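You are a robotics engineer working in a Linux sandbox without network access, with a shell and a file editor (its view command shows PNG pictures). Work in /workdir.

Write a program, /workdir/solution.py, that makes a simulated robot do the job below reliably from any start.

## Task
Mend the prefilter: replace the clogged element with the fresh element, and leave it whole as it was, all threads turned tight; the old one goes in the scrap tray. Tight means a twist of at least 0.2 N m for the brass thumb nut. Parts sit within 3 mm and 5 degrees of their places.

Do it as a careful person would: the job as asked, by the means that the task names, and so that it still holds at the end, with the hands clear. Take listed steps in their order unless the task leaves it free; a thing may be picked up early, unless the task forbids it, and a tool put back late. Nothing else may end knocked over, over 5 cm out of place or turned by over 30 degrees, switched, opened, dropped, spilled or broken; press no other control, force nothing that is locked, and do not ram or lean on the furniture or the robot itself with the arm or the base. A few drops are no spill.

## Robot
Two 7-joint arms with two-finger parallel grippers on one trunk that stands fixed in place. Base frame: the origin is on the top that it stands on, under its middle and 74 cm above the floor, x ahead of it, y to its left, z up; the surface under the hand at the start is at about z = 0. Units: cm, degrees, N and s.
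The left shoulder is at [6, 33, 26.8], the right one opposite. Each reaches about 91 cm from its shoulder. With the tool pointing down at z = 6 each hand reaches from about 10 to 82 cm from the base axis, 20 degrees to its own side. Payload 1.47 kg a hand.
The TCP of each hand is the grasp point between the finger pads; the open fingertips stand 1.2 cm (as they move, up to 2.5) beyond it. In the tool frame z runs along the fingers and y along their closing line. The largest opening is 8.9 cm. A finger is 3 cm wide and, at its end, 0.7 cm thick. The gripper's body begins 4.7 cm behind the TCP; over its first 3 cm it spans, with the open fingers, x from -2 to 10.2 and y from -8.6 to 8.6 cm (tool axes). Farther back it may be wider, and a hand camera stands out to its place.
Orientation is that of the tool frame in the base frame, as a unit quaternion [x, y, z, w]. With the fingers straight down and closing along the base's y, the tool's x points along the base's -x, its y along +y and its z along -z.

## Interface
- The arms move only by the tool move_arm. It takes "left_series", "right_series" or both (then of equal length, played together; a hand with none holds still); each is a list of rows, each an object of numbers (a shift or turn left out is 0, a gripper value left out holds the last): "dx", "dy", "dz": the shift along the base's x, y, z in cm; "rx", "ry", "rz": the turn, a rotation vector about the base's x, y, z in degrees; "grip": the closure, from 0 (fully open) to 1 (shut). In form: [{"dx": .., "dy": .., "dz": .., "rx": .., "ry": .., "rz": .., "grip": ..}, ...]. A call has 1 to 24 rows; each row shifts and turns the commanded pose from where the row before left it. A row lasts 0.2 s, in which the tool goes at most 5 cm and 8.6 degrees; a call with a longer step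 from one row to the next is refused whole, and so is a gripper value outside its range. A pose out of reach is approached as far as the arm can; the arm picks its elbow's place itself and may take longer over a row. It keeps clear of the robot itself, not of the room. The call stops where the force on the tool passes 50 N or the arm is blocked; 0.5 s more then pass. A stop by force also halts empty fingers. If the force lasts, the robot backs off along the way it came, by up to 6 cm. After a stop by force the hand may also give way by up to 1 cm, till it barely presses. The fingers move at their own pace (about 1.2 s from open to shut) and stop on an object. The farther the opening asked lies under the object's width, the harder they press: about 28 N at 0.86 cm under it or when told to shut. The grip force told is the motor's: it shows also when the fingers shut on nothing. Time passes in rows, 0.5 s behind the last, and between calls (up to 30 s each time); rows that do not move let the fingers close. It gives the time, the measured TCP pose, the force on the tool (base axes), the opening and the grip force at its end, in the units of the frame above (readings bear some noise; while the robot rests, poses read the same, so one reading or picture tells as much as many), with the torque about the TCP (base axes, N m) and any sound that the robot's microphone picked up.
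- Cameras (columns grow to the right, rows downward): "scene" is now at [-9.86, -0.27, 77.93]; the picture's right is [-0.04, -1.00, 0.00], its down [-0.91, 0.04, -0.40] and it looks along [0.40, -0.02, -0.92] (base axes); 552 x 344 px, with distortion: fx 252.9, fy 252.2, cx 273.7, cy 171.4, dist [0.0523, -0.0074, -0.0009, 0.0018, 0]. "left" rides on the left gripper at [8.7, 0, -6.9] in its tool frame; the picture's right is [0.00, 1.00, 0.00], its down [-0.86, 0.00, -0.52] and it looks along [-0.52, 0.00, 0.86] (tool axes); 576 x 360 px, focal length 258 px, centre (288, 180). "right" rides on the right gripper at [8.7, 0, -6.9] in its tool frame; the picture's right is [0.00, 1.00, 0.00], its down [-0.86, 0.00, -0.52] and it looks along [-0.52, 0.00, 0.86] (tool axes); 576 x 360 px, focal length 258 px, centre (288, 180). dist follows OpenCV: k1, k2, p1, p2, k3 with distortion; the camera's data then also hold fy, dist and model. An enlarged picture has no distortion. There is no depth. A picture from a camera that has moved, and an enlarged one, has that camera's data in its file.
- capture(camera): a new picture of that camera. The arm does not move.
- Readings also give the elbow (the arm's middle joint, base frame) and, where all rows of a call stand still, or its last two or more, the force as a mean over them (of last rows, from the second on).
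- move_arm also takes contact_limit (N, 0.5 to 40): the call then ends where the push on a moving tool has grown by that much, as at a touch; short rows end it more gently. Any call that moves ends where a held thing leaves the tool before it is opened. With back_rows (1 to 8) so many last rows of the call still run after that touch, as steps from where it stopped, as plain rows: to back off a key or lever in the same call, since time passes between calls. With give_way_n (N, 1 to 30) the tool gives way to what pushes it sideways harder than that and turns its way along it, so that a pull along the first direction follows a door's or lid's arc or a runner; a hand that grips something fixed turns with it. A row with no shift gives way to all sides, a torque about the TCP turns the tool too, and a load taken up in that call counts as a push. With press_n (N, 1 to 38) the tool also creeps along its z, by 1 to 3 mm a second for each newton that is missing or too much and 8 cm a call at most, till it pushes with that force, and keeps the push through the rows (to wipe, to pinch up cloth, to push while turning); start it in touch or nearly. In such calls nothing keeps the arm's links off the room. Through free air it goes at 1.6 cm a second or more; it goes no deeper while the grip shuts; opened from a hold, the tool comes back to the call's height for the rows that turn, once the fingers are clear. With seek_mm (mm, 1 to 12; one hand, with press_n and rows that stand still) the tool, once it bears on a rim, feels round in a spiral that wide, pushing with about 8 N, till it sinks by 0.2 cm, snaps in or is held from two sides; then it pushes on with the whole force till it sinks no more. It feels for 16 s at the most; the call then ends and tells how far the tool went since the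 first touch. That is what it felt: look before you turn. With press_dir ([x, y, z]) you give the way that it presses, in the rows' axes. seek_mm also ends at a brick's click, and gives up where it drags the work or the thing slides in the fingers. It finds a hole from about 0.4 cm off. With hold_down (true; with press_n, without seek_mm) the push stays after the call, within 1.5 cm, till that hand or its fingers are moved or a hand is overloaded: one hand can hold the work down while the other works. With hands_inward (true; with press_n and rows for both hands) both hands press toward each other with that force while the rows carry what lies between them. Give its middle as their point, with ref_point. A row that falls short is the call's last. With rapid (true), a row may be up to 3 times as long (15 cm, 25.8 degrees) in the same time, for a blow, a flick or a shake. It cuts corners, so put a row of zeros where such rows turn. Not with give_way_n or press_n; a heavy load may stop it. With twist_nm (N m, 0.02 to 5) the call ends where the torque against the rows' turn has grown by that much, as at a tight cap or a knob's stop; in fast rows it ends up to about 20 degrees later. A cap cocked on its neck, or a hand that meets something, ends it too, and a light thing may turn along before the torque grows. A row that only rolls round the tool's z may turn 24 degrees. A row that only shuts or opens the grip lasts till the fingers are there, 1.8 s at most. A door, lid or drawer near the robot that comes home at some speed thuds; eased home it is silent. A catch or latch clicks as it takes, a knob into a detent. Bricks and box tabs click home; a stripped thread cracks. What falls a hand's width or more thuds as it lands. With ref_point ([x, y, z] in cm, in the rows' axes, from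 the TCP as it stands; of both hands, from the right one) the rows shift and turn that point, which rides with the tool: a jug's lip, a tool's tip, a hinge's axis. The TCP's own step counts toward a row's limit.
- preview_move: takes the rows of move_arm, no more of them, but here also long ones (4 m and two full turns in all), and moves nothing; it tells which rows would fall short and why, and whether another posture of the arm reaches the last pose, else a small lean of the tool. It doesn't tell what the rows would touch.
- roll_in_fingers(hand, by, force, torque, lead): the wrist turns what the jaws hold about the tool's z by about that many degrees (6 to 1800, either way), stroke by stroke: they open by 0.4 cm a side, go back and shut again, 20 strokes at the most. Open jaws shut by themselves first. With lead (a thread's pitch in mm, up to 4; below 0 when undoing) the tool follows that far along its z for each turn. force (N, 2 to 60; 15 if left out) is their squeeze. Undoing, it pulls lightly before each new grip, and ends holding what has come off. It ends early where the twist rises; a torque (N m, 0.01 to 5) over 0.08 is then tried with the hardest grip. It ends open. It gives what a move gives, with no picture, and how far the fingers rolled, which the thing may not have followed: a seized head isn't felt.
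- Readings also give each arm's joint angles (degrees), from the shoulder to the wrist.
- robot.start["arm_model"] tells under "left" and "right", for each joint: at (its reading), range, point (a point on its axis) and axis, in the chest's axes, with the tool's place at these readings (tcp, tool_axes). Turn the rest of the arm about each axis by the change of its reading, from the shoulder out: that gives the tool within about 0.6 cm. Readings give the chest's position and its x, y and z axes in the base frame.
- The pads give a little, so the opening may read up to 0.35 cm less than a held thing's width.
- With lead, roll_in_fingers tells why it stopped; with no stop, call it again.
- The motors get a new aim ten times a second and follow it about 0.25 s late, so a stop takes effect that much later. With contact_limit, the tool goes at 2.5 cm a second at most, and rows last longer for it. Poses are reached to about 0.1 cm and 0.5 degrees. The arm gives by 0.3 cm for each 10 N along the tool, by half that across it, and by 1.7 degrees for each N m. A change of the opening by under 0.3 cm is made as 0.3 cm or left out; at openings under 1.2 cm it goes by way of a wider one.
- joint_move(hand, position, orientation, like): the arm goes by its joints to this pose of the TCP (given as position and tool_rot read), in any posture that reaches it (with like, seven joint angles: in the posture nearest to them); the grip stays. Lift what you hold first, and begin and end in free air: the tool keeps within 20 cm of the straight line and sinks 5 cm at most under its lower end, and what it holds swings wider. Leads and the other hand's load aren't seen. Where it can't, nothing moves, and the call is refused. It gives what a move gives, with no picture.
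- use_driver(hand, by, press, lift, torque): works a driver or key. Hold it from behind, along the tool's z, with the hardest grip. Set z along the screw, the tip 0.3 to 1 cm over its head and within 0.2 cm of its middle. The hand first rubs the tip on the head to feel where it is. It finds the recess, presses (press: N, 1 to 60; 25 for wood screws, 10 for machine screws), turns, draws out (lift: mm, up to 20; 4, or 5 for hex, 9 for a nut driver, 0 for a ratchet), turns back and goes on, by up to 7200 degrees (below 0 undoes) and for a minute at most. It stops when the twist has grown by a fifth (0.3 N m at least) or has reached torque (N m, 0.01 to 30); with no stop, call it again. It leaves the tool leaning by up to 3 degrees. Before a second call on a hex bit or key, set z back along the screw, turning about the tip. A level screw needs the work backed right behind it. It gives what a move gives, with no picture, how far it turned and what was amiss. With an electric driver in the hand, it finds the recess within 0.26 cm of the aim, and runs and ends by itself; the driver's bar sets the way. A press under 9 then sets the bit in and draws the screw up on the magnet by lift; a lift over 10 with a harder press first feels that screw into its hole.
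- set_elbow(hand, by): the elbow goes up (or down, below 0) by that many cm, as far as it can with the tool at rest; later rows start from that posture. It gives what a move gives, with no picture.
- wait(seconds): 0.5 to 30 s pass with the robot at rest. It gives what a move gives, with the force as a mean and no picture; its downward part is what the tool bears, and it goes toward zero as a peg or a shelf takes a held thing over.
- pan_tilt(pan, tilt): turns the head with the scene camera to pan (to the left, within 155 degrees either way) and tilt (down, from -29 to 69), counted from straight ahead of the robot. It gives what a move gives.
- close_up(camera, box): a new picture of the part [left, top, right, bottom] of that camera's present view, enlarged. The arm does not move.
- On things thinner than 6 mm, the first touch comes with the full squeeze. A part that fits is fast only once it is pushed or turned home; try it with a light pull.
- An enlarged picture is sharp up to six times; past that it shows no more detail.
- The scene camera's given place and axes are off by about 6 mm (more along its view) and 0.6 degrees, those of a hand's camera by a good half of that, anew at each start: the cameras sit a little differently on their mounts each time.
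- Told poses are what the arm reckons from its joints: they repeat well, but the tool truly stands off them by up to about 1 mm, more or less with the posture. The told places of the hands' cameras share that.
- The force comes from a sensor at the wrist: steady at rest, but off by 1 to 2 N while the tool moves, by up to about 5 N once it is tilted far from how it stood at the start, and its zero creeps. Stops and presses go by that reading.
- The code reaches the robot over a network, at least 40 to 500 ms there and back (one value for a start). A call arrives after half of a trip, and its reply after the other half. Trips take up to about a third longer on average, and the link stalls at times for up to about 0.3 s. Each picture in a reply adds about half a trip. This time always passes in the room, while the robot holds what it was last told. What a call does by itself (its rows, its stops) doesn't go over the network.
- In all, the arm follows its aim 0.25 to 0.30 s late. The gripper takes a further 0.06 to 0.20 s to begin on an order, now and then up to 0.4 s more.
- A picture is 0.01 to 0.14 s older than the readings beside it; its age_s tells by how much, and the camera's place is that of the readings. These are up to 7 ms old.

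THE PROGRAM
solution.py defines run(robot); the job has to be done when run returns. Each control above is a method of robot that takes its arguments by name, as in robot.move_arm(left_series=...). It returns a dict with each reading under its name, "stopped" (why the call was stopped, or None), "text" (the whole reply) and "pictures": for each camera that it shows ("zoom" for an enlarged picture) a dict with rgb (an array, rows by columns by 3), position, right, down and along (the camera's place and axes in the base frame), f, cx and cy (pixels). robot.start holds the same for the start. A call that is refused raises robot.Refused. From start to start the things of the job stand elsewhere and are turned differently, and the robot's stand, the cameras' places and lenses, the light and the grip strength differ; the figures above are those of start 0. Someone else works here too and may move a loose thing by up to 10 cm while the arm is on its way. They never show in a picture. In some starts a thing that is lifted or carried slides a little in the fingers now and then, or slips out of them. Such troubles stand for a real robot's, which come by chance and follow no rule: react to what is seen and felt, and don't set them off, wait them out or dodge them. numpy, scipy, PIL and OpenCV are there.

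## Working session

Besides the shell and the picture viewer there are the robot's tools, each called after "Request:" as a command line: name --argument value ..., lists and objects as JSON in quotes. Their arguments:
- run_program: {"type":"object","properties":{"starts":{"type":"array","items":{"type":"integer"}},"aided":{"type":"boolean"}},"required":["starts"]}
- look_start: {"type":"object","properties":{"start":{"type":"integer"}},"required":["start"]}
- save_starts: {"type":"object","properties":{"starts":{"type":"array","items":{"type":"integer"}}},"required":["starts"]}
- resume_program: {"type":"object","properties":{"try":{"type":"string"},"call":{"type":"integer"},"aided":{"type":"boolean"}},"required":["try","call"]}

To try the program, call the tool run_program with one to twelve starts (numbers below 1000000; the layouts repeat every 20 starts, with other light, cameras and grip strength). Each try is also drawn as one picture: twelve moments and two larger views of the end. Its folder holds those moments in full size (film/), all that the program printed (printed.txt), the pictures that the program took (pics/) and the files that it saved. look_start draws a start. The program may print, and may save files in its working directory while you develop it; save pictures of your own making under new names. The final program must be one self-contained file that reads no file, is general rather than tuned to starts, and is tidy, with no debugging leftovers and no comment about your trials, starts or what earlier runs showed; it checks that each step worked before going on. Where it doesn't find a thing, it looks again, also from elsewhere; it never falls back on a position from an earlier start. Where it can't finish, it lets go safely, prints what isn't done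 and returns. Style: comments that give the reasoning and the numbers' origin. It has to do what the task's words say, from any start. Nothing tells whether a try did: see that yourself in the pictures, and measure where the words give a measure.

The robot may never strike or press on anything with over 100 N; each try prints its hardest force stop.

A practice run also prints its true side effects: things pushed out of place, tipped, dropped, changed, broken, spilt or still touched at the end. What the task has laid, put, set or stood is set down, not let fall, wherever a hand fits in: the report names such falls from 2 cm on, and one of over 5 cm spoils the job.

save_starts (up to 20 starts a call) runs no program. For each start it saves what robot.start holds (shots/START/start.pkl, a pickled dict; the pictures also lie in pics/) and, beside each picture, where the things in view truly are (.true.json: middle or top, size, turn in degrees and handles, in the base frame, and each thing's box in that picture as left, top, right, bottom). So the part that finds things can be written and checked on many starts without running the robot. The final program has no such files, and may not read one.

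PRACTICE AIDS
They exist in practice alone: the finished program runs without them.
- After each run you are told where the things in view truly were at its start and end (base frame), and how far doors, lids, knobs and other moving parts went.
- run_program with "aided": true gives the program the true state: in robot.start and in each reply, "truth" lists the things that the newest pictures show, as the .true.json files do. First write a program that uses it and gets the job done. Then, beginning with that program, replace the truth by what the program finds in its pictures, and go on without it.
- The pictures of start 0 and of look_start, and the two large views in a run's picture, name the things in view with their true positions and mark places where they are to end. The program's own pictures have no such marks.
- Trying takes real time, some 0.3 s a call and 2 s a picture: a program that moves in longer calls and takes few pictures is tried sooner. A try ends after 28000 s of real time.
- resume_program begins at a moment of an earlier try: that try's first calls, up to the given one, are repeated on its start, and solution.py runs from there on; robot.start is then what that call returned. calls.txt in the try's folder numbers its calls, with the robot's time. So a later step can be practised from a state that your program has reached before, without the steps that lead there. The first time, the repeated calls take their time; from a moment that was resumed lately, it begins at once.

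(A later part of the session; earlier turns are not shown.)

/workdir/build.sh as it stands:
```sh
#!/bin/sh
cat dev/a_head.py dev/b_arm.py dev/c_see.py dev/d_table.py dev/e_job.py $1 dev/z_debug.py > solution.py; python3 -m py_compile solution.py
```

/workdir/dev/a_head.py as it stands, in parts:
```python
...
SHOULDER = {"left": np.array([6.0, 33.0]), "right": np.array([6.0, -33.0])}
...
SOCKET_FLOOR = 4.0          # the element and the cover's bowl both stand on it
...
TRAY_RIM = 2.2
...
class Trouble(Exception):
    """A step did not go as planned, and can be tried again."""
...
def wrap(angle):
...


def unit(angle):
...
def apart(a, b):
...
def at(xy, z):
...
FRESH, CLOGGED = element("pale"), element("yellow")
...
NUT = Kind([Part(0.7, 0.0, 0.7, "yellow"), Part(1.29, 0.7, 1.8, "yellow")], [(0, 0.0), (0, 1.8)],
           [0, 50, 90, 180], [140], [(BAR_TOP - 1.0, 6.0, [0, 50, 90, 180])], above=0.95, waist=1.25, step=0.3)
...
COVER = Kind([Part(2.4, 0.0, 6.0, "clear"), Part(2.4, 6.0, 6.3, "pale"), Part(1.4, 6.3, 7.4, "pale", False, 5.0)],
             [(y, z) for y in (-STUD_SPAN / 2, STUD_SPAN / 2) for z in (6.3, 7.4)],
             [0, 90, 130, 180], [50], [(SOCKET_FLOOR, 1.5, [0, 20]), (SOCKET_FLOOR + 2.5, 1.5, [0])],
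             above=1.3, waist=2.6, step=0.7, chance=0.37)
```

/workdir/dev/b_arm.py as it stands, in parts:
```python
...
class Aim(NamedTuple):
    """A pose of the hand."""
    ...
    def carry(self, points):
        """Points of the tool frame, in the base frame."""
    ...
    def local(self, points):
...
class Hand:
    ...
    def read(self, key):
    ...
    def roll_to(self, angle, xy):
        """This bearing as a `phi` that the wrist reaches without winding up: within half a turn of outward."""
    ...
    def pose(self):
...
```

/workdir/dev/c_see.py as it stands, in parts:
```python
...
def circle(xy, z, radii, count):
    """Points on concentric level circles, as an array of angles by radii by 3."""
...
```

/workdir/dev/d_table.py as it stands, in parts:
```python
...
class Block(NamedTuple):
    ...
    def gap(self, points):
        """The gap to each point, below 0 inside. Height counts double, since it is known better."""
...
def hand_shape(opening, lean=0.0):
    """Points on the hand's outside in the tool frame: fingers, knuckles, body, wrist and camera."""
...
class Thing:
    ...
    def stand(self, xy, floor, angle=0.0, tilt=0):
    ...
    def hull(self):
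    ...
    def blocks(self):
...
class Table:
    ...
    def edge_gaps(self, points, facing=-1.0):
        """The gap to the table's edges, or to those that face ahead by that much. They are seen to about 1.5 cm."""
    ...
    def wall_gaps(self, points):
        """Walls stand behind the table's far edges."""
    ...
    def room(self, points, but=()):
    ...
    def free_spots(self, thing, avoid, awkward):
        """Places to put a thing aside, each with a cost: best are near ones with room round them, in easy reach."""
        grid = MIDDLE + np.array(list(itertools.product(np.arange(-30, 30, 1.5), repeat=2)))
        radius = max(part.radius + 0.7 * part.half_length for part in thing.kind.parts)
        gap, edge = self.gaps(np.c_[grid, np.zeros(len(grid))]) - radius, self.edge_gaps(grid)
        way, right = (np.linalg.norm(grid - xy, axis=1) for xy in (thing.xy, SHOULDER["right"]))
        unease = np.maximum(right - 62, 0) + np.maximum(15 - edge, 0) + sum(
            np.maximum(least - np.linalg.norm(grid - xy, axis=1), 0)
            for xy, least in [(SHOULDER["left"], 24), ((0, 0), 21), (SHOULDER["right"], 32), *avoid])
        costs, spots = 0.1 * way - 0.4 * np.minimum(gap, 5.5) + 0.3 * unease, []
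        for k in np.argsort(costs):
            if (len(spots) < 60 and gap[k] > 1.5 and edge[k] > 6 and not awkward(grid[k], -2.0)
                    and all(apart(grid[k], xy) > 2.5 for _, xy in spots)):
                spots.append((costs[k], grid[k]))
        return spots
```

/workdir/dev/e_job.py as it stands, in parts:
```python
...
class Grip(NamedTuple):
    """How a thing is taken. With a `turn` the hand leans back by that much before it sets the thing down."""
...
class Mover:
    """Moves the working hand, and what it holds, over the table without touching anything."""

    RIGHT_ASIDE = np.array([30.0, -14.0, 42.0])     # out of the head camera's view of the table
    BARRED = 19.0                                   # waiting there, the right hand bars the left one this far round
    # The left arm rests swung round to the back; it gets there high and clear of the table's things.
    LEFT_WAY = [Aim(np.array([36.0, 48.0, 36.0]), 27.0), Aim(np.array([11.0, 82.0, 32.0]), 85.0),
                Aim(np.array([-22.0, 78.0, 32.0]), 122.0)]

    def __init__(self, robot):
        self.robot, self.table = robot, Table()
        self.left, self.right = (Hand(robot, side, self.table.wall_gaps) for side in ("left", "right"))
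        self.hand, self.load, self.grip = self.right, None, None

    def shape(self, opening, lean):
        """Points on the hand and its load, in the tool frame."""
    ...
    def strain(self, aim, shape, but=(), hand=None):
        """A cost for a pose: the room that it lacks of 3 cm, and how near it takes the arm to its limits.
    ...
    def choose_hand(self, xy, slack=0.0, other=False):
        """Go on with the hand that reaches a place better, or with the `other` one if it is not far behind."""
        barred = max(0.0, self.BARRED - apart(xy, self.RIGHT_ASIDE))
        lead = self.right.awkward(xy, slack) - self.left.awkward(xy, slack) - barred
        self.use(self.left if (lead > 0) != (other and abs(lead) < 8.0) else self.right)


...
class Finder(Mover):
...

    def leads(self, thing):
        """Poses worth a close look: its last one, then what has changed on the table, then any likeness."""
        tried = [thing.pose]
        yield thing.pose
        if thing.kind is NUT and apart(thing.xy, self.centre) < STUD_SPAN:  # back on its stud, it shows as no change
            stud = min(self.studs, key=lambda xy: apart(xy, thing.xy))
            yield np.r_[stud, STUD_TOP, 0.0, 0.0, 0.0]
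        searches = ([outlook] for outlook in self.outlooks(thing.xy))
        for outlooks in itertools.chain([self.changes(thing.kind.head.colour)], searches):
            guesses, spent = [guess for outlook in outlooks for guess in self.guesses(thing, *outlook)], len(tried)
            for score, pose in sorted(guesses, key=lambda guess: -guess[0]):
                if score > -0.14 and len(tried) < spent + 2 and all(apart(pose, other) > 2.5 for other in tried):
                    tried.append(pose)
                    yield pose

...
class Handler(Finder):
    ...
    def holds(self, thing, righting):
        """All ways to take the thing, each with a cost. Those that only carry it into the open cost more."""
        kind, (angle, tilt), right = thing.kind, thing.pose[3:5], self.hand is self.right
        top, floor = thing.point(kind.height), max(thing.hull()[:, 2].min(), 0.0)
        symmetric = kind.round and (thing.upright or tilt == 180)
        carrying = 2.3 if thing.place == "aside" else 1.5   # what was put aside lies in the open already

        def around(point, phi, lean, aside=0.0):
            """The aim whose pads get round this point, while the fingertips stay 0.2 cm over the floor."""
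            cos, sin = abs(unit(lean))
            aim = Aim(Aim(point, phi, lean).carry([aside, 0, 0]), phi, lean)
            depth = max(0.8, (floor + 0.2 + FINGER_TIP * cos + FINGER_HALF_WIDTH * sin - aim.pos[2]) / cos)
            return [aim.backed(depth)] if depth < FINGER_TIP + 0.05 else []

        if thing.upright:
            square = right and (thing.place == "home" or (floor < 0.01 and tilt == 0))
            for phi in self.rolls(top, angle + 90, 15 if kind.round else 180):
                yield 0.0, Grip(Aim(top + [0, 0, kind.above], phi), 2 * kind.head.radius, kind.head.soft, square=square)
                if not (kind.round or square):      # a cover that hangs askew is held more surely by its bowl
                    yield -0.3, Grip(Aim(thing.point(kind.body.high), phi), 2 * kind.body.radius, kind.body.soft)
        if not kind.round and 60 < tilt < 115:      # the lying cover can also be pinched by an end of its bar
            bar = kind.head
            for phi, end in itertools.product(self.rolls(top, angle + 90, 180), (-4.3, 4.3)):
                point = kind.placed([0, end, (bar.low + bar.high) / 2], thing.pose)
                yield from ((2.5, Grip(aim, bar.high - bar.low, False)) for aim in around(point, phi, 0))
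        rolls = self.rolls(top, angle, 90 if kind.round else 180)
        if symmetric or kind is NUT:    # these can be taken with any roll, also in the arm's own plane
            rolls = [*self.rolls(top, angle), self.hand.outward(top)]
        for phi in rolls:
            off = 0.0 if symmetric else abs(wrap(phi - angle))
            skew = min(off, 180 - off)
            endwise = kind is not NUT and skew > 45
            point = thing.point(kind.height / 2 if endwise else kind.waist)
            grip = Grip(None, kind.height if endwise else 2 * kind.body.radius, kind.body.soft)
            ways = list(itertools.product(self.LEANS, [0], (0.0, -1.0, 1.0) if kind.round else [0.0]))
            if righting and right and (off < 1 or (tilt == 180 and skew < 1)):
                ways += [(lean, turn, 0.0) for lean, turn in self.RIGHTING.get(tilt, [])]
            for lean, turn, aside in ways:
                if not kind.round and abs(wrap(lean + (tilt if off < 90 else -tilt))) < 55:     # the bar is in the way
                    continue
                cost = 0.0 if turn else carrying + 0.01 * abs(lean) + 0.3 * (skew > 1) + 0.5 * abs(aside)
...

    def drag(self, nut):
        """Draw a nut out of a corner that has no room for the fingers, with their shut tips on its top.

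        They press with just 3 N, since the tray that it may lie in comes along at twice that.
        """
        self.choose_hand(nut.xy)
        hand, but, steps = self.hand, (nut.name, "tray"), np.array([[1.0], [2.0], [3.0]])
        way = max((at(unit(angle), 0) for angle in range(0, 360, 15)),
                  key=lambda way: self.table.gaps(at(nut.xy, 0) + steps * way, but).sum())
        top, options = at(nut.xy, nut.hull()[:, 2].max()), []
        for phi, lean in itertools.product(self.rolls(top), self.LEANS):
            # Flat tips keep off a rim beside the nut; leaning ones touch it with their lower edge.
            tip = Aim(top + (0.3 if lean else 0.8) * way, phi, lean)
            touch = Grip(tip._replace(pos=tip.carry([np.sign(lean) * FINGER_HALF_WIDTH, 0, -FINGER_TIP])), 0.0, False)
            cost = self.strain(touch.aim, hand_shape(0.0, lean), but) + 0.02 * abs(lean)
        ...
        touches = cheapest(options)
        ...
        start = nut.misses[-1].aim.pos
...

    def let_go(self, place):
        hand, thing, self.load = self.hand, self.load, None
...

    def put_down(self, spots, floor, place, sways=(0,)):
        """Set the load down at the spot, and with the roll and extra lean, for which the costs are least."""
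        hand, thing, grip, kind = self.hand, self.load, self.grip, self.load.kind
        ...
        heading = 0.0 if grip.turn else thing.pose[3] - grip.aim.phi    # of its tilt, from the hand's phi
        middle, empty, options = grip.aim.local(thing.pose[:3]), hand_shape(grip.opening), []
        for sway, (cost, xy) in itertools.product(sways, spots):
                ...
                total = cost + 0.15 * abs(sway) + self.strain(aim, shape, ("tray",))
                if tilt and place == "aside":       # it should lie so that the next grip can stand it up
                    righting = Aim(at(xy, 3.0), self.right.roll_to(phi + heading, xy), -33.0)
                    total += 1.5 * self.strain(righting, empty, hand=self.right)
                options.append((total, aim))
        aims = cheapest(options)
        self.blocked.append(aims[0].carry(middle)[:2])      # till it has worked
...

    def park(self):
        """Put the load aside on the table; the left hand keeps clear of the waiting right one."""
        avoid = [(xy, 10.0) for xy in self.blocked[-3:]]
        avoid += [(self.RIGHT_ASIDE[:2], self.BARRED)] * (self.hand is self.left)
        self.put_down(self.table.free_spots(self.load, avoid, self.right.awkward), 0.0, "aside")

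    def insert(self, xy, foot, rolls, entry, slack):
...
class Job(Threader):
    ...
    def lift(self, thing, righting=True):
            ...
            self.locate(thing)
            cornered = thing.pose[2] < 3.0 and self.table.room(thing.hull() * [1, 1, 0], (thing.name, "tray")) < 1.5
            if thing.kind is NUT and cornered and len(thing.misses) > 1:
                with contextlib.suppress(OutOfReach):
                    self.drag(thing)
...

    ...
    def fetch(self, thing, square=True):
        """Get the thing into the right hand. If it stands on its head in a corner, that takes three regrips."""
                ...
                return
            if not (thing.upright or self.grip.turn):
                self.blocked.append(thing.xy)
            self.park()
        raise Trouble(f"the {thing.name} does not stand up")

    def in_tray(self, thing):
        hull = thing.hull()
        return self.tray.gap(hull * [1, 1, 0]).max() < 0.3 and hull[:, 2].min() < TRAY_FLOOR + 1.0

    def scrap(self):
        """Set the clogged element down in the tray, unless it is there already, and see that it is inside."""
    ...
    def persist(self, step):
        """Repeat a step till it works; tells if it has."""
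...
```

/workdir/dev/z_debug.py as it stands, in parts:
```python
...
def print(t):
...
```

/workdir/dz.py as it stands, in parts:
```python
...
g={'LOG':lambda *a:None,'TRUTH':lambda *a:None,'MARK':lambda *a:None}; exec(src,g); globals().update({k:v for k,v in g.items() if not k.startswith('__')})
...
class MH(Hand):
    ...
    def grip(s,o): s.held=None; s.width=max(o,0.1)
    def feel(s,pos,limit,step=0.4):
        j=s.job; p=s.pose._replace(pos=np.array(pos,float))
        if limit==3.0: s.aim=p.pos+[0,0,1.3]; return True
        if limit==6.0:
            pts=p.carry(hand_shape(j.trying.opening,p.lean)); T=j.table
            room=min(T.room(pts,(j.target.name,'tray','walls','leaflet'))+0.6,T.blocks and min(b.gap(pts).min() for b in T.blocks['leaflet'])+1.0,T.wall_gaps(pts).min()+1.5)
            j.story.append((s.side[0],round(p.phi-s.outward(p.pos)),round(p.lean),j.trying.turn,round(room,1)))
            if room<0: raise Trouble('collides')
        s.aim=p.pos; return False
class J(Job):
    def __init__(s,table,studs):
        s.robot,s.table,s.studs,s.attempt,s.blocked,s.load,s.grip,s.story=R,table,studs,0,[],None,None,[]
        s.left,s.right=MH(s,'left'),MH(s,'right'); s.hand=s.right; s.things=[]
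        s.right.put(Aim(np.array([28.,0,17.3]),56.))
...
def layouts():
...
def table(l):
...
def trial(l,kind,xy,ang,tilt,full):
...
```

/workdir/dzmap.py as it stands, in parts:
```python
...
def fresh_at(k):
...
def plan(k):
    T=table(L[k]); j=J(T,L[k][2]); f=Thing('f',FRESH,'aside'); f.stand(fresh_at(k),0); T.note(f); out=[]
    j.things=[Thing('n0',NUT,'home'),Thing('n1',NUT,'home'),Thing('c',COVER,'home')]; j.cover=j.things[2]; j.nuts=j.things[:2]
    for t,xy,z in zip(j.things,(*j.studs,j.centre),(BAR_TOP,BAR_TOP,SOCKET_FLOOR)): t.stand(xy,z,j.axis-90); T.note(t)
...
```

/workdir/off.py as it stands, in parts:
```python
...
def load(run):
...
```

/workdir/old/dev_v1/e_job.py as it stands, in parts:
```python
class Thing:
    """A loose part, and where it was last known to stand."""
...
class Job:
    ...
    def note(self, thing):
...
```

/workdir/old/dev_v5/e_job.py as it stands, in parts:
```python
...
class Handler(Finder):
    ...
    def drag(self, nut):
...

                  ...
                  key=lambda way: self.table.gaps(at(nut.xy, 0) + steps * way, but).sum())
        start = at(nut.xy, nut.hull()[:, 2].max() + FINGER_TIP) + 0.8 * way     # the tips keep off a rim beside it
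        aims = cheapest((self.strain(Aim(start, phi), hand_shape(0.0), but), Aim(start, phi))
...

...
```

View /workdir/pics/m.png

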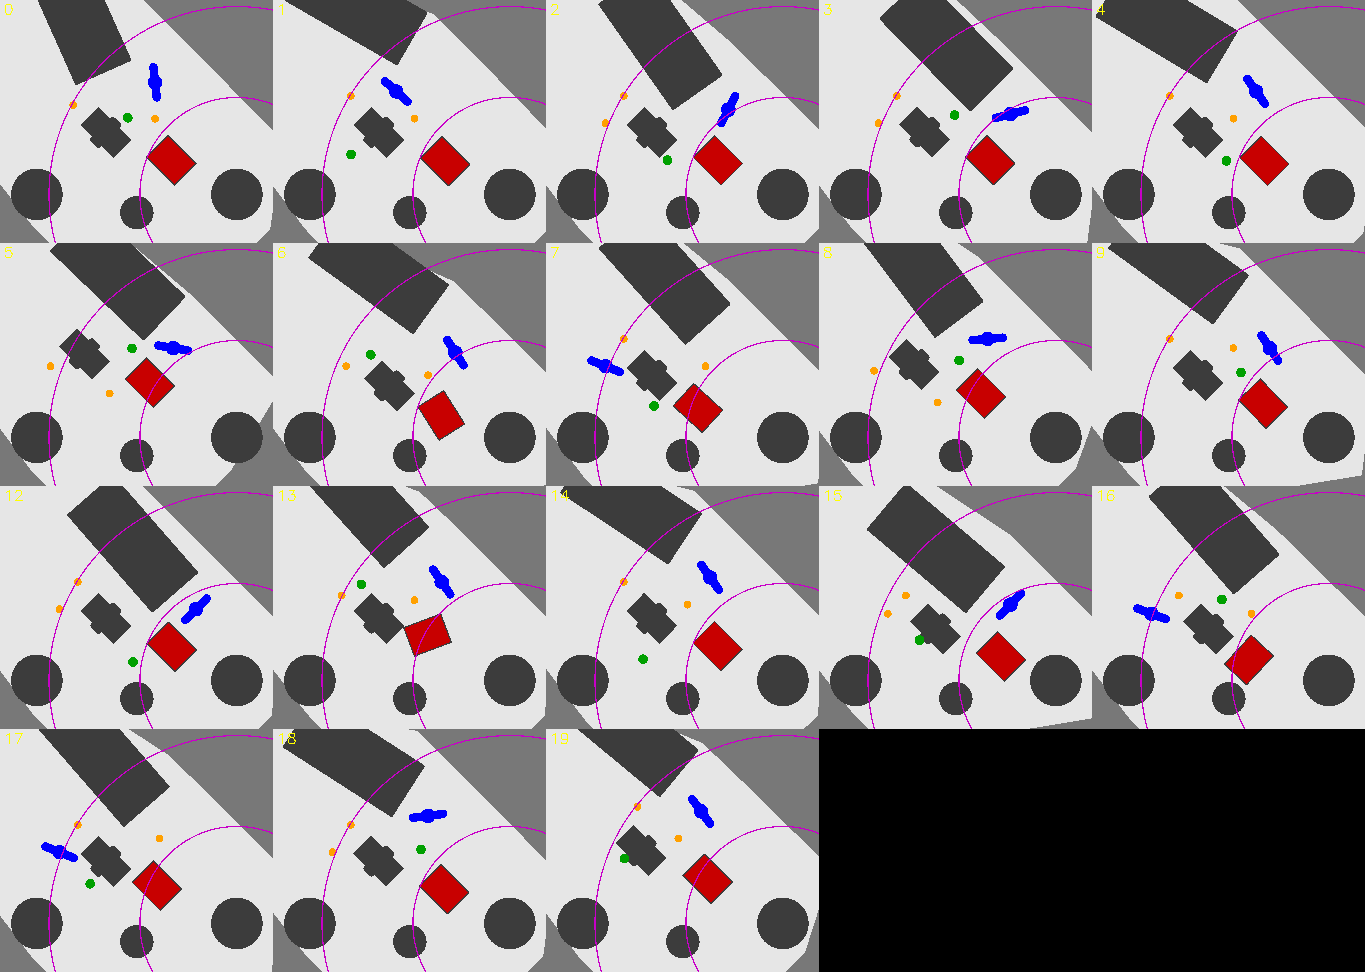

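```bash
cd /workdir && cat > dzrun.py <<'E'
from dz import *
L=layouts(); rng=np.random.default_rng(int(sys.argv[1])); name=sys.argv[2]; kind=g[name]; t0=time.time(); out=[]
while time.time()-t0<float(sys.argv[3]):
    k=rng.choice(list(L)); T=table(L[k]); xy=np.array([30.,5.])+rng.uniform(-38,38,2); ang=rng.uniform(-180,180); tilt=int(rng.choice(kind.rests))
    t=Thing('x',kind,'astray'); t.stand(xy,0.0,ang,tilt); h=t.hull()
    if apart(xy,(30,5))>38 or T.room(h,('walls',))<-0.3 or T.edge_gaps(h).min()<-1.5: continue
    ok,story=trial(L[k],kind,xy,ang,tilt,False); out.append((k,xy,ang,tilt,ok,[str(s) for s in story]))
pickle.dump(out,open(f'/tmp/dz_{name}_{sys.argv[1]}.pkl','wb')); print(len(out),sum(not o[4] for o in out))
E
cat > dzshow.py <<'E'
from dz import *
L=layouts(); ims=[]
for pat in sys.argv[1:]:
    out=[o for f in glob.glob(f'/tmp/dz_{pat}.pkl') for o in pickle.load(open(f,'rb'))]; T=table(L[14]); s=7
    x,y=np.meshgrid(np.arange(70,-10,-1/s),np.arange(45,-40,-1/s),indexing='ij'); P=np.stack([x,y,0*x],-1)
    im=np.full((*x.shape,3),240,np.uint8); im[T.edge_gaps(P)<-1.5]=150
    for n,bs in T.blocks.items():
        for b in bs: im[b.gap(P)<0]=200
    for k,xy,a,t,ok,st in sorted(out,key=lambda o:not o[4]):
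        p=(int((45-xy[1])*s),int((70-xy[0])*s))
        if ok: cv2.circle(im,p,2,(0,160,0) if len(st)==1 else (0,170,255),-1)
        else: cv2.putText(im,{0:'u',50:'t',90:'l',130:'t',180:'i'}[t],(p[0]-4,p[1]+4),0,.5,(0,0,255),2)
    cv2.putText(im,f'{pat} {len(out)} bad {sum(not o[4] for o in out)}',(3,14),0,.5,(0,0,0),1); ims.append(im)
cv2.imwrite('pics/m.png',np.hstack(ims))
E
python3 - <<'E'
def edit(p, pairs):
    s=open(p).read()
    for a,b in pairs:
        assert s.count(a)==1,a
        s=s.replace(a,b)
    open(p,'w').write(s)
edit('dev/e_job.py',[
("""        symmetric = kind.round and (thing.upright or tilt == 180)
""","""        symmetric = tilt == 180 or (kind.round and thing.upright)     # the part that is gripped stands on its axis
"""),
("""            off = 0.0 if symmetric else abs(wrap(phi - angle))
            skew = min(off, 180 - off)
            endwise = kind is not NUT and skew > 45
""","""            off = 0.0 if symmetric and kind.round else abs(wrap(phi - angle))
            skew = min(off, 180 - off)
            endwise = skew > 45 and not (symmetric or kind is NUT)
"""),
])
E
export OMP_NUM_THREADS=1; (python3 dzrun.py 1 COVER 500 & python3 dzrun.py 1 NUT 500; wait); python3 dzshow.py COVER_1 NUT_1
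```

```text
556 62
214 12
```

View /workdir/pics/m.png

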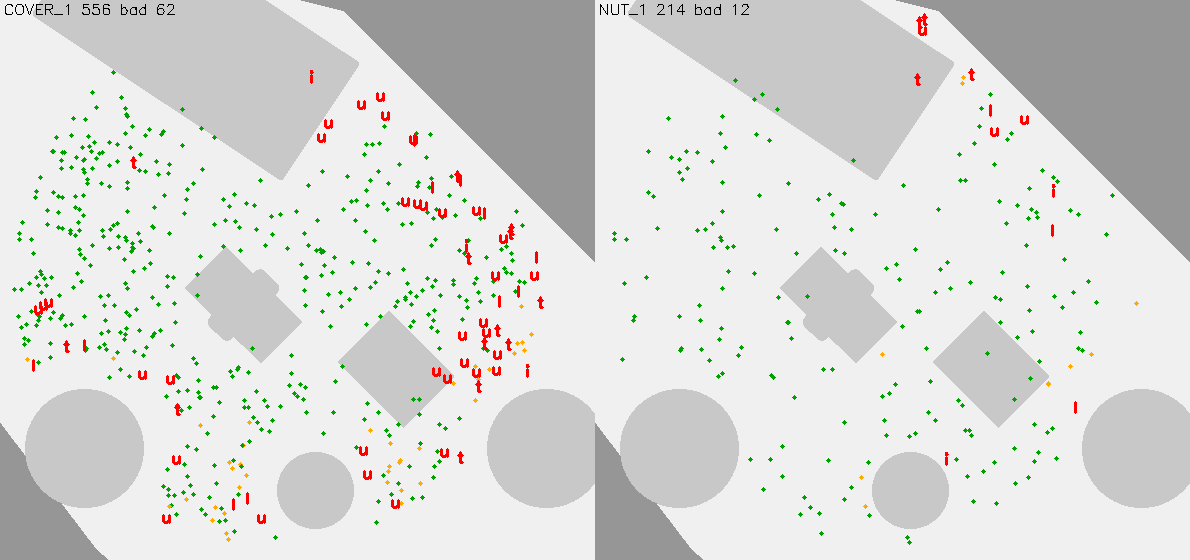

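```bash
cd /workdir && python3 - <<'E'
def edit(p, pairs):
    s=open(p).read()
    for a,b in pairs:
        assert s.count(a)==1,a
        s=s.replace(a,b)
    open(p,'w').write(s)
edit('dev/d_table.py',[
('''        """Places to put a thing aside, each with a cost: best are near ones with room round them, in easy reach."""
''','''        """Places to put a thing aside, each with a cost: best are near ones with room round them, in easy reach.

        It should still be in reach after a push of 10 cm. The cover needs more margin for that: it moves
        farther if it tips, and it can only be gripped from a few sides.
        """
'''),
("""        unease = np.maximum(right - 62, 0) + np.maximum(15 - edge, 0) + sum(
            np.maximum(least - np.linalg.norm(grid - xy, axis=1), 0)
            for xy, least in [(SHOULDER["left"], 24), ((0, 0), 21), (SHOULDER["right"], 32), *avoid])
""","""        more = 0.0 if thing.kind.round else 5.0
        robot = [(SHOULDER["left"], 24 + more), ((0, 0), 21 + more), (SHOULDER["right"], 32 + more)]
        unease = np.maximum(right - 62, 0) + np.maximum(15 + 2 * more - edge, 0) + sum(
            np.maximum(least - np.linalg.norm(grid - xy, axis=1), 0) for xy, least in [*robot, *avoid])
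""")])
edit('dev/e_job.py',[
("""        self.put_down(self.table.free_spots(self.load, avoid, self.right.awkward), 0.0, "aside")
""","""        if self.load.kind is NUT and self.seats.keys() != {0, 1} or False:
            pass
        self.put_down(self.table.free_spots(self.load, avoid, self.right.awkward), 0.0, "aside")
"""),
("""        if self.load.kind is NUT and self.seats.keys() != {0, 1} or False:
            pass
""","""        if self.cover.place == "home" and self.fresh.place != "home":   # its turn is still to come, and it gets the best place
            avoid += [(xy, 15.0) for _, xy in self.table.free_spots(self.cover, [], self.right.awkward)[:1]]
"""),
("""        if not kind.round and 60 < tilt < 115:      # the lying cover can also be pinched by an end of its bar
            bar = kind.head
""","""        if not kind.round and (thing.upright or 60 < tilt < 115):   # the cover can also be pinched by an end of its bar
            bar = kind.head
            width = 2 * bar.radius if thing.upright else bar.high - bar.low
"""),
("Grip(aim, bar.high - bar.low, False)","Grip(aim, width, False)"),
])
s=open('dzmap.py').read().replace("j.nuts=j.things[:2]","j.nuts=j.things[:2]; j.fresh=f"); open('dzmap.py','w').write(s)
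s=open('dz.py').read().replace("s.things=[]","s.things=[]; s.cover=s.fresh=Thing('c',COVER,'aside')"); open('dz.py','w').write(s)
E
OMP_NUM_THREADS=1 python3 dzmap.py
```

```text
0 [array([31., -6.]), array([35.5, 21. ]), array([40.,  0.])] 22.9
1 [array([41.5,  9. ]), array([38.5, 19.5]), array([32.5, -3. ])] 26.8
2 [array([ 32.5, -12. ]), array([28. , 25.5]), array([40. , 19.5])] 35.3
3 [array([29.5, 25.5]), array([14.5, 12. ]), array([43., 18.])] 32.3
4 [array([38.5, 19.5]), array([29.5, 25.5]), array([32.5, -3. ])] 26.5
5 [array([ 32.5, -13.5]), array([29.5, 28.5]), array([20.5,  9. ])] 42.1
6 [array([29.5, 21. ]), array([38.5, 19.5]), array([31. , -4.5])] 25.9
7 [array([29.5, -7.5]), array([29.5, 25.5]), array([43., 18.])] 32.5
8 [array([17.5,  6. ]), array([28., 27.]), array([44.5, 19.5])] 32.5
9 [array([35.5, -1.5]), array([28. , 25.5]), array([41.5, 18. ])] 31.3
12 [array([28. , 25.5]), array([14.5, 12. ]), array([41.5, 18. ])] 34.3
13 [array([29.5, 25.5]), array([37., 24.]), array([34. , -1.5])] 25.8
14 [array([38.5, 19.5]), array([29.5, 25.5]), array([32.5, -3. ])] 26.2
15 [array([23.5, -6. ]), array([23.5, 19.5]), array([35.5, 21. ])] 37.0
16 [array([28. , -7.5]), array([ 31., -15.]), array([35.5, 19.5])] 38.1
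17 [array([34. , -7.5]), array([28. , 25.5]), array([40. , 19.5])] 34.4
18 [array([38.5, -6. ]), array([28. , 25.5]), array([40. , 19.5])] 32.9
19 [array([17.5,  6. ]), array([44.5, 15. ]), array([35.5,  0. ])] 26.2
```

View /workdir/pics/m.png

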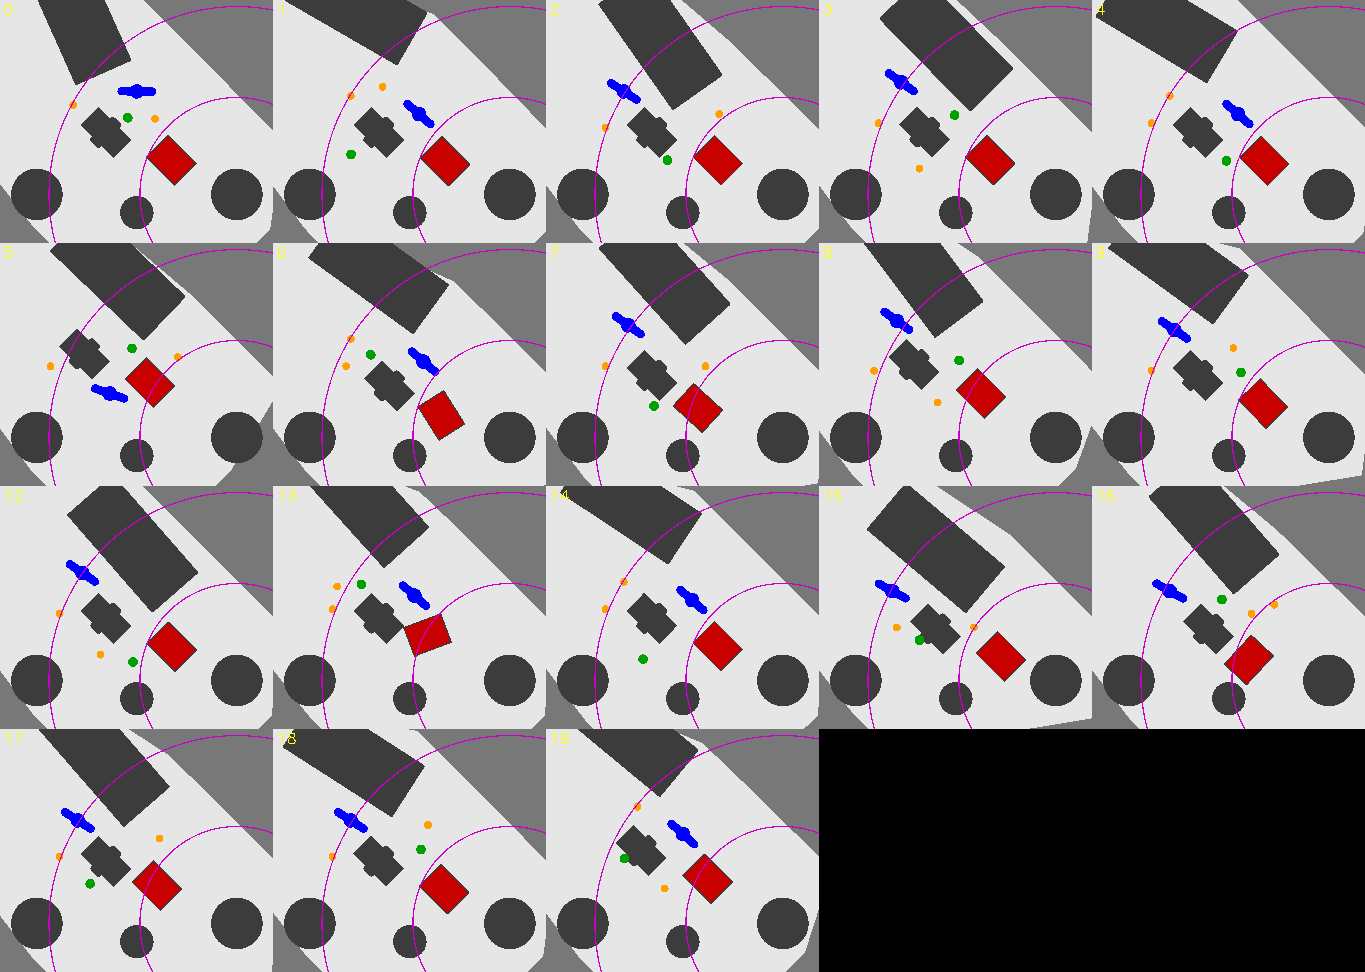

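```bash
cd /workdir && python3 - <<'E'
def edit(p, pairs):
    s=open(p).read()
    for a,b in pairs:
        assert s.count(a)==1,a
        s=s.replace(a,b)
    open(p,'w').write(s)
edit('dev/e_job.py',[
('''        """Put the load aside on the table; the left hand keeps clear of the waiting right one."""
''','''        """Put the load aside on the table. The best place is kept for the cover while that is still to come off."""
'''),
("""        if self.cover.place == "home" and self.fresh.place != "home":   # its turn is still to come, and it gets the best place
""","""        if self.cover.place == "home" and self.fresh.place != "home":
""")])
edit('dz.py',[
("        if limit==3.0: s.aim=p.pos+[0,0,1.3]; return True\n","""        if limit==3.0:
            p=p._replace(pos=p.pos+[0,0,1.3]); s.aim=p.pos; T=j.table; pts=p.carry(j.shape(j.grip.opening,p.lean))
            room=min(T.room(pts,('tray','walls'))+0.6,T.wall_gaps(pts).min()+1.5)
            j.story.append(f'put{p.pos[:2].round()}L{p.lean:.0f}r{room:.1f}'.replace(' ',''))
            if room<0: raise Trouble('put collides')
            return True
"""),
("round(room,1)))","round(float(room),1)))")])
E
cat > dzreal.py <<'E'
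from dz import *
from dzmap import plan
import copy
L=layouts(); rng=np.random.default_rng(int(sys.argv[1])); which=sys.argv[2]; t0=time.time(); out=[]; P={}
while time.time()-t0<float(sys.argv[3]):
    k=rng.choice(list(L))
    if k not in P: P[k]=plan(k)
    T0,parked=P[k]; T=table(L[k]); T.blocks=dict(T0.blocks); j=J(T,L[k][2]); i=2 if which=='COVER' else rng.integers(2)
    del T.blocks['f'],T.blocks[parked[i].name]
    o=Thing('old',CLOGGED,'tray'); o.stand(j.tray.xy,0.4); T.note(o)
    if which=='NUT': c=Thing('c',COVER,'home'); c.stand(j.centre,SOCKET_FLOOR,j.axis-90); T.note(c)
    kind=g[which]; t=Thing('x',kind,'astray'); j.target=t
    for _ in range(50):
        slip=rng.random()<0.6; s=rng.random() if slip else 1
        xy=j.centre+s*(parked[i].xy-j.centre)+rng.uniform(3,16 if slip else 12)*unit(rng.uniform(0,360)); tilt=int(rng.choice(kind.rests)) if slip or rng.random()<.4 else 0
        t.stand(xy,0.0,rng.uniform(-180,180),tilt); h=t.hull()
        if T.room(h,('walls',))>-0.3 and T.edge_gaps(h).min()>-1.5: break
    ang=t.pose[3]; g['print']=lambda m:j.story.append(m[9:28]); ok=j.persist(lambda:j.fetch(t)); story=[str(s).replace(' ','').replace("'",'') for s in j.story]
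    out.append((k,xy,ang,tilt,ok,story[:1] if j.attempt==0 else story))
    if not ok or j.attempt>1: print('OK ' if ok else 'BAD',k,xy,round(ang),tilt,' '.join(story[:14]),flush=True)
pickle.dump(out,open(f'/tmp/dz_{which}_r{sys.argv[1]}.pkl','wb')); print(len(out),sum(not o[4] for o in out))
E
export OMP_NUM_THREADS=1; (python3 dzreal.py 1 COVER 520 > /tmp/a.txt 2>&1 & python3 dzreal.py 1 NUT 520 > /tmp/b.txt 2>&1; wait); cut -c1-330 /tmp/a.txt | tail -22;  cut -c1-330 /tmp/b.txt | tail
```

```text
BAD 0 [41.2 -3.1] 150 0 (r,21,0,0.0,4.3) put[36.-2.]L-0r4.2 (r,0,0,0.0,4.6) put[36.-2.]L-0r4.2 (r,0,0,0.0,4.6) put[36.-2.]L-0r4.2 (r,0,0,0.0,4.6) put[36.-2.]L-0r4.2 (r,0,0,0.0,4.6) put[36.-2.]L-0r4.2 thexdoesnotstan (r,0,0,0.0,4.6) put[36.-2.]L-0r4.2 (r,0,0,0.0,4.6)
BAD 0 [49.6 -4.2] -38 0 (r,20,0,0.0,0.8) put[36.-2.]L-0r4.2 (r,0,0,0.0,4.6) put[36.-2.]L-0r4.2 (r,0,0,0.0,4.6) put[36.-2.]L-0r4.2 (r,0,0,0.0,4.6) put[36.-2.]L-0r4.2 (r,0,0,0.0,4.6) put[36.-2.]L-0r4.2 thexdoesnotstan (r,0,0,0.0,4.6) put[36.-2.]L-0r4.2 (r,0,0,0.0,4.6)
BAD 0 [41. -2.] -66 90 (r,71,0,0,3.4) put[36.2.]L-0r2.4 (r,-91,-33,90,3.8) put[40.7.]L57r1.4 (r,46,60,0,1.9) put[40.7.]L60r1.4 (r,46,60,0,1.9) put[40.7.]L60r1.4 (r,46,60,0,1.9) put[40.7.]L60r1.4 thexdoesnotstan (r,46,60,0,1.9) put[40.7.]L60r1.4 (r,46,60,0,1.9)
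BAD 5 [26.  21.3] 105 130 (r,36,-22,40,-0.1) collides (r,36,-22,40,-0.1) collides (r,36,-22,40,-0.1) collides (l,-42,-25,0,-0.0) collides (r,36,-22,40,-0.1) collides (r,36,-22,40,-0.1) collides (r,36,-22,40,-0.1) collides
178 4
BAD 15 [ 33.3 -10. ] -137 180 (r,-59,45,0,-1.3) collides (r,47,25,0,-1.4) collides drag (r,-59,45,0,-1.3) collides drag (r,47,25,0,-1.4) collides drag (r,-59,45,0,-1.3) collides drag
OK  12 [24.5 26.4] 5 180 (r,-82,-15,77,5.2) put[38.21.]L62r-0.0 putcollides put[25.22.]L62r-0.1 putcollides put[41.21.]L62r1.8 (r,-60,25,0,4.0) put[34.26.]L25r5.0 (r,-89,-33,90,5.1) put[43.15.]L57r2.5 (r,75,0,0.0,2.5)
BAD 15 [29.6  4.9] -76 50 (r,77,25,0,-0.3) collides (r,77,25,0,-0.3) collides drag (r,77,25,0,-0.3) collides drag (l,63,0,0,-0.5) collides drag (r,77,25,0,-0.3) collides drag
BAD 16 [37.8 -7.2] -158 50 (r,-49,45,0,-0.7) collides (r,-49,45,0,-0.7) collides drag (r,45,25,0,-0.6) collides drag (r,-49,45,0,-0.7) collides drag (r,45,25,0,-0.6) collides drag
146 3
```

```bash
cd /workdir && python3 - <<'E'
def edit(p, pairs):
    s=open(p).read()
    for a,b in pairs:
        assert s.count(a)==1,a
        s=s.replace(a,b)
    open(p,'w').write(s)
edit('dev/e_job.py',[
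("""                if tilt and place == "aside":       # it should lie so that the next grip can stand it up
                    righting = Aim(at(xy, 3.0), self.right.roll_to(phi + heading, xy), -33.0)
                    total += 1.5 * self.strain(righting, empty, hand=self.right)
                options.append((total, aim))
""","""                if place == "aside" and not grip.square:
                    total += 1.5 * self.regrip_strain(kind, xy, phi + heading, tilt)
                options.append((total, aim))
"""),
("middle, empty, options = grip.aim.local(thing.pose[:3]), hand_shape(grip.opening), []","middle, options = grip.aim.local(thing.pose[:3]), []"),
("""    def put_down(self, spots, floor, place, sways=(0,)):
""",'''    def regrip_strain(self, kind, xy, angle, tilt):
        """The strain of the next grip on a thing put down like this: one that stands it up, or a square one."""
        if kind.round and not tilt:     # any roll will do, so there is always one with room
            return 0.0
        z, lean, turns = (3.0, -33.0, [0]) if tilt else (kind.height + kind.above, 0.0, [-90, 90])
        aims = [Aim(at(xy, z), self.right.roll_to(angle + turn, xy), lean) for turn in turns]
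        return min(self.strain(aim, hand_shape(self.grip.opening), hand=self.right) for aim in aims)

    def put_down(self, spots, floor, place, sways=(0,)):
'''),
("""            if not (thing.upright or self.grip.turn):
                self.blocked.append(thing.xy)
""","""            if not self.grip.turn:      # there was no room for a better grip
                self.blocked.append(thing.xy)
"""),
])
E
export OMP_NUM_THREADS=1; (python3 dzreal.py 1 COVER 550 > /tmp/a.txt 2>&1 & python3 dzreal.py 2 COVER 550 > /tmp/b.txt 2>&1; wait); cut -c1-330 /tmp/a.txt | tail -22;  cut -c1-330 /tmp/b.txt | tail
```

```text
BAD 5 [26.  21.3] 105 130 (r,36,-22,40,-0.1) collides (r,36,-22,40,-0.1) collides (r,36,-22,40,-0.1) collides (l,-42,-25,0,-0.0) collides (r,36,-22,40,-0.1) collides (r,36,-22,40,-0.1) collides (r,36,-22,40,-0.1) collides
OK  14 [43.5 -0.7] 31 90 (r,77,0,0.0,-0.5) collides (r,-85,0,0.0,-0.5) collides (r,77,0,0.0,-0.5) collides (l,-106,0,0,3.6) theplaceisoutof theplaceisoutof theplaceisoutof put[36.2.]L-0r2.5 (r,-3,-33,90,1.6) put[36.3.]L57r0.9 (r,0,0,0.0,6.2)
215 1
203 0
```

```bash
cd /workdir && python3 - <<'E'
s=open('dzreal.py').read()
s=s.replace("from dzmap import plan","from dzmap import plan, fresh_at")
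s=s.replace("""    del T.blocks['f'],T.blocks[parked[i].name]
    o=Thing('old',CLOGGED,'tray'); o.stand(j.tray.xy,0.4); T.note(o)
""","""    goal={'FRESH':fresh_at(k),'CLOGGED':j.tray.xy}.get(which,parked[i].xy)
    if which!='CLOGGED':
        del T.blocks['f']; o=Thing('old',CLOGGED,'tray'); o.stand(j.tray.xy,0.4); T.note(o)
    if which in('NUT','COVER'): del T.blocks[parked[i].name]
""").replace("s*(parked[i].xy-j.centre)","s*(goal-j.centre)").replace("lambda:j.fetch(t)","lambda:j.fetch(t,which!='CLOGGED')")
open('dzreal.py','w').write(s)
E
export OMP_NUM_THREADS=1; (python3 dzreal.py 1 FRESH 550 > /tmp/a.txt 2>&1 & python3 dzreal.py 2 CLOGGED 550 > /tmp/b.txt 2>&1; wait); cut -c1-330 /tmp/a.txt | tail -22;  cut -c1-330 /tmp/b.txt | tail -22
```

```text
BAD 16 [34.8 -6.6] -111 90 (r,-65,45,0,-0.4) collides (r,-65,45,0,-0.4) collides (r,-65,45,0,-0.4) collides (r,-65,45,0,-0.4) collides (r,27,0,0,-0.3) collides (r,-65,45,0,-0.4) collides (r,27,0,0,-0.3) collides
BAD 6 [27.2 -0.7] -96 90 (r,27,-25,0,-0.2) collides (r,-62,25,0,-0.3) collides (r,27,-25,0,-0.2) collides theplaceisoutof (r,27,-25,0,-0.2) collides (r,-62,25,0,-0.3) collides (r,27,-25,0,-0.2) collides theplaceisoutof
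BAD 5 [20.  4.] -161 90 (r,42,25,0,-0.6) collides (r,42,25,0,-0.6) collides (r,42,25,0,-0.6) collides (l,-6,0,0,-0.4) collides (r,42,25,0,-0.6) collides (r,-51,25,0,-0.7) collides (r,42,25,0,-0.6) collides
129 3
BAD 5 [34.2 -1.1] 168 90 (r,-62,45,0,-0.5) collides (r,-62,45,0,-0.5) collides (r,-62,45,0,-0.5) collides theplaceisoutof (r,29,-25,0,-0.4) collides (r,-62,45,0,-0.5) collides (r,-62,0,0,-0.5) collides theplaceisoutof
OK  18 [ 15.1 -20.8] 131 0 theplaceisoutof theplaceisoutof theplaceisoutof (r,0,-25,0,2.1)
BAD 16 [ 14.1 -17.3] -78 90 (l,-86,0,0,0.6) theplaceisoutof theplaceisoutof theplaceisoutof theplaceisoutof theplaceisoutof theplaceisoutof theplaceisoutof theplaceisoutof theplaceisoutof theplaceisoutof theplaceisoutof theplaceisoutof
BAD 5 [19.4  5.2] 177 90 (r,16,0,0,-0.5) collides (r,-76,25,0,-0.9) collides (r,16,0,0,-0.5) collides (l,-29,0,0,-0.5) collides (r,104,-25,0,-0.9) collides (r,-76,25,0,-0.9) collides (r,16,0,0,-0.5) collides
OK  15 [ 6.8 -7.4] -125 90 (r,-33,0,0,-0.5) collides (r,-33,0,0,-0.5) collides (r,-34,-25,0,-0.5) collides (l,53,-25,0,2.2) put[14.10.]L-25r-0.2 putcollides put[14.-2.]L-25r1.4 (r,61,25,0,1.4)
OK  15 [ 17.2 -25.1] 177 0 theplaceisoutof theplaceisoutof theplaceisoutof (r,36,-25,0,1.2)
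OK  3 [ 15.7 -20.7] 100 0 theplaceisoutof theplaceisoutof theplaceisoutof (r,0,-25,0,1.8)
OK  12 [ 15.9 -21. ] -178 90 (l,-97,-25,0,-1.9) collides theplaceisoutof (l,84,60,0,-2.1) collides (r,42,-25,0,1.2)
OK  18 [ 15.2 -22.2] -130 90 (l,41,60,0,-0.8) collides (l,41,60,0,-0.8) collides (l,41,60,0,-0.8) collides (r,0,-25,0,1.9)
BAD 7 [ 12.2 -16.8] 63 180 (l,-79,0,0,2.2) theplaceisoutof theplaceisoutof theplaceisoutof theplaceisoutof theplaceisoutof theplaceisoutof theplaceisoutof theplaceisoutof theplaceisoutof theplaceisoutof theplaceisoutof theplaceisoutof
OK  6 [ 3.2 -6.5] -158 0 (r,-101,-25,0,-0.8) collides (r,79,25,0,-0.8) collides (r,-101,-25,0,-0.8) collides (l,40,-25,0,1.3) put[31.29.]L-25r3.7 (r,-5,0,0.0,4.8)
OK  6 [ 14.4 -18.7] -38 0 theplaceisoutof theplaceisoutof theplaceisoutof (r,54,-25,0,2.1)
OK  2 [ 15.6 -22.7] 139 0 theplaceisoutof theplaceisoutof theplaceisoutof (r,18,-25,0,2.8)
OK  14 [ 14.7 -20. ] 150 180 theplaceisoutof theplaceisoutof theplaceisoutof (r,0,-25,0,1.2)
OK  1 [  7.6 -20.6] 74 90 (l,74,60,0,-0.3) collides (l,74,60,0,-0.3) collides (l,74,60,0,-0.3) collides (r,-8,-25,0,2.2)
OK  16 [ 14.8 -16.6] 47 0 theplaceisoutof theplaceisoutof theplaceisoutof (r,15,-25,0,2.1)
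263 4
```

```bash
cd /workdir && python3 - <<'E'
def edit(p, pairs):
    s=open(p).read()
    for a,b in pairs:
        assert s.count(a)==1,a
        s=s.replace(a,b)
    open(p,'w').write(s)
s=open('dev/e_job.py').read()
i=s.index('    def drag(self, nut):'); j=s.index('    def let_go(')
d=s[i:j].replace('(self, nut)','(self, thing)').replace('nut.','thing.').replace('Draw a nut out','Draw a thing out').replace('beside the nut','beside it')
open('dev/e_job.py','w').write(s[:i]+d+s[j:])
edit('dev/e_job.py',[
("""    BARRED = 19.0                                   # waiting there, the right hand bars the left one this far round
""",""),
("""        barred = max(0.0, self.BARRED - apart(xy, self.RIGHT_ASIDE))
""","""        barred = 0.5 * max(0.0, -xy[1])     # on its own side, the waiting right arm is in the left one's way
"""),
("[(self.RIGHT_ASIDE[:2], self.BARRED)] * (self.hand is self.left)","[(self.RIGHT_ASIDE[:2], 19.0)] * (self.hand is self.left)    # the right hand waits there"),
("""            cornered = thing.pose[2] < 3.0 and self.table.room(thing.hull() * [1, 1, 0], (thing.name, "tray")) < 1.5
            if thing.kind is NUT and cornered and len(thing.misses) > 1:
""","""            hull = thing.hull()
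            cornered = hull[:, 2].min() < TRAY_RIM and self.table.room(hull * [1, 1, 0], (thing.name, "tray")) < 1.5
            if cornered and len(thing.misses) > (1 if thing.kind is NUT else 3):   # the others may tip over from it
"""),
])
E
sed -n '/def drag/,/def let_go/p' dev/e_job.py; ./build.sh dev/inj3.py
```

```text
    def drag(self, thing):
        """Draw a thing out of a corner that has no room for the fingers, with their shut tips on its top.

        They press with just 3 N, since the tray that it may lie in comes along at twice that.
        """
        self.choose_hand(thing.xy)
        hand, but, steps = self.hand, (thing.name, "tray"), np.array([[1.0], [2.0], [3.0]])
        way = max((at(unit(angle), 0) for angle in range(0, 360, 15)),
                  key=lambda way: self.table.gaps(at(thing.xy, 0) + steps * way, but).sum())
        top, options = at(thing.xy, thing.hull()[:, 2].max()), []
        for phi, lean in itertools.product(self.rolls(top), self.LEANS):
            # Flat tips keep off a rim beside it; leaning ones touch it with their lower edge.
            tip = Aim(top + (0.3 if lean else 0.8) * way, phi, lean)
            touch = Grip(tip._replace(pos=tip.carry([np.sign(lean) * FINGER_HALF_WIDTH, 0, -FINGER_TIP])), 0.0, False)
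            cost = self.strain(touch.aim, hand_shape(0.0, lean), but) + 0.02 * abs(lean)
            options.append((cost + 2 * sum(map(touch.resembles, thing.misses)), touch))
        touches = cheapest(options)
        thing.misses.append(touches[self.go_over([touch.aim for touch in touches], 0.0)])
        start = thing.misses[-1].aim.pos
        self.lower(start + [0, 0, 1.2])
        if hand.feel(start - [0, 0, 0.8], 2.0, 0.2):
            hand.play([as_row(0.3 * way)] * 12, press_n=3, press_dir=[0, 0, -1])
        LOG("drag", thing.xy, way, thing.misses[-1].aim, hand.pos - start, hand.force, sorted(o[0] for o in options)[:5])
        hand.feel(hand.aim + [0, 0, self.BACK], 10.0, 2.0)

    def let_go(self, place):
```

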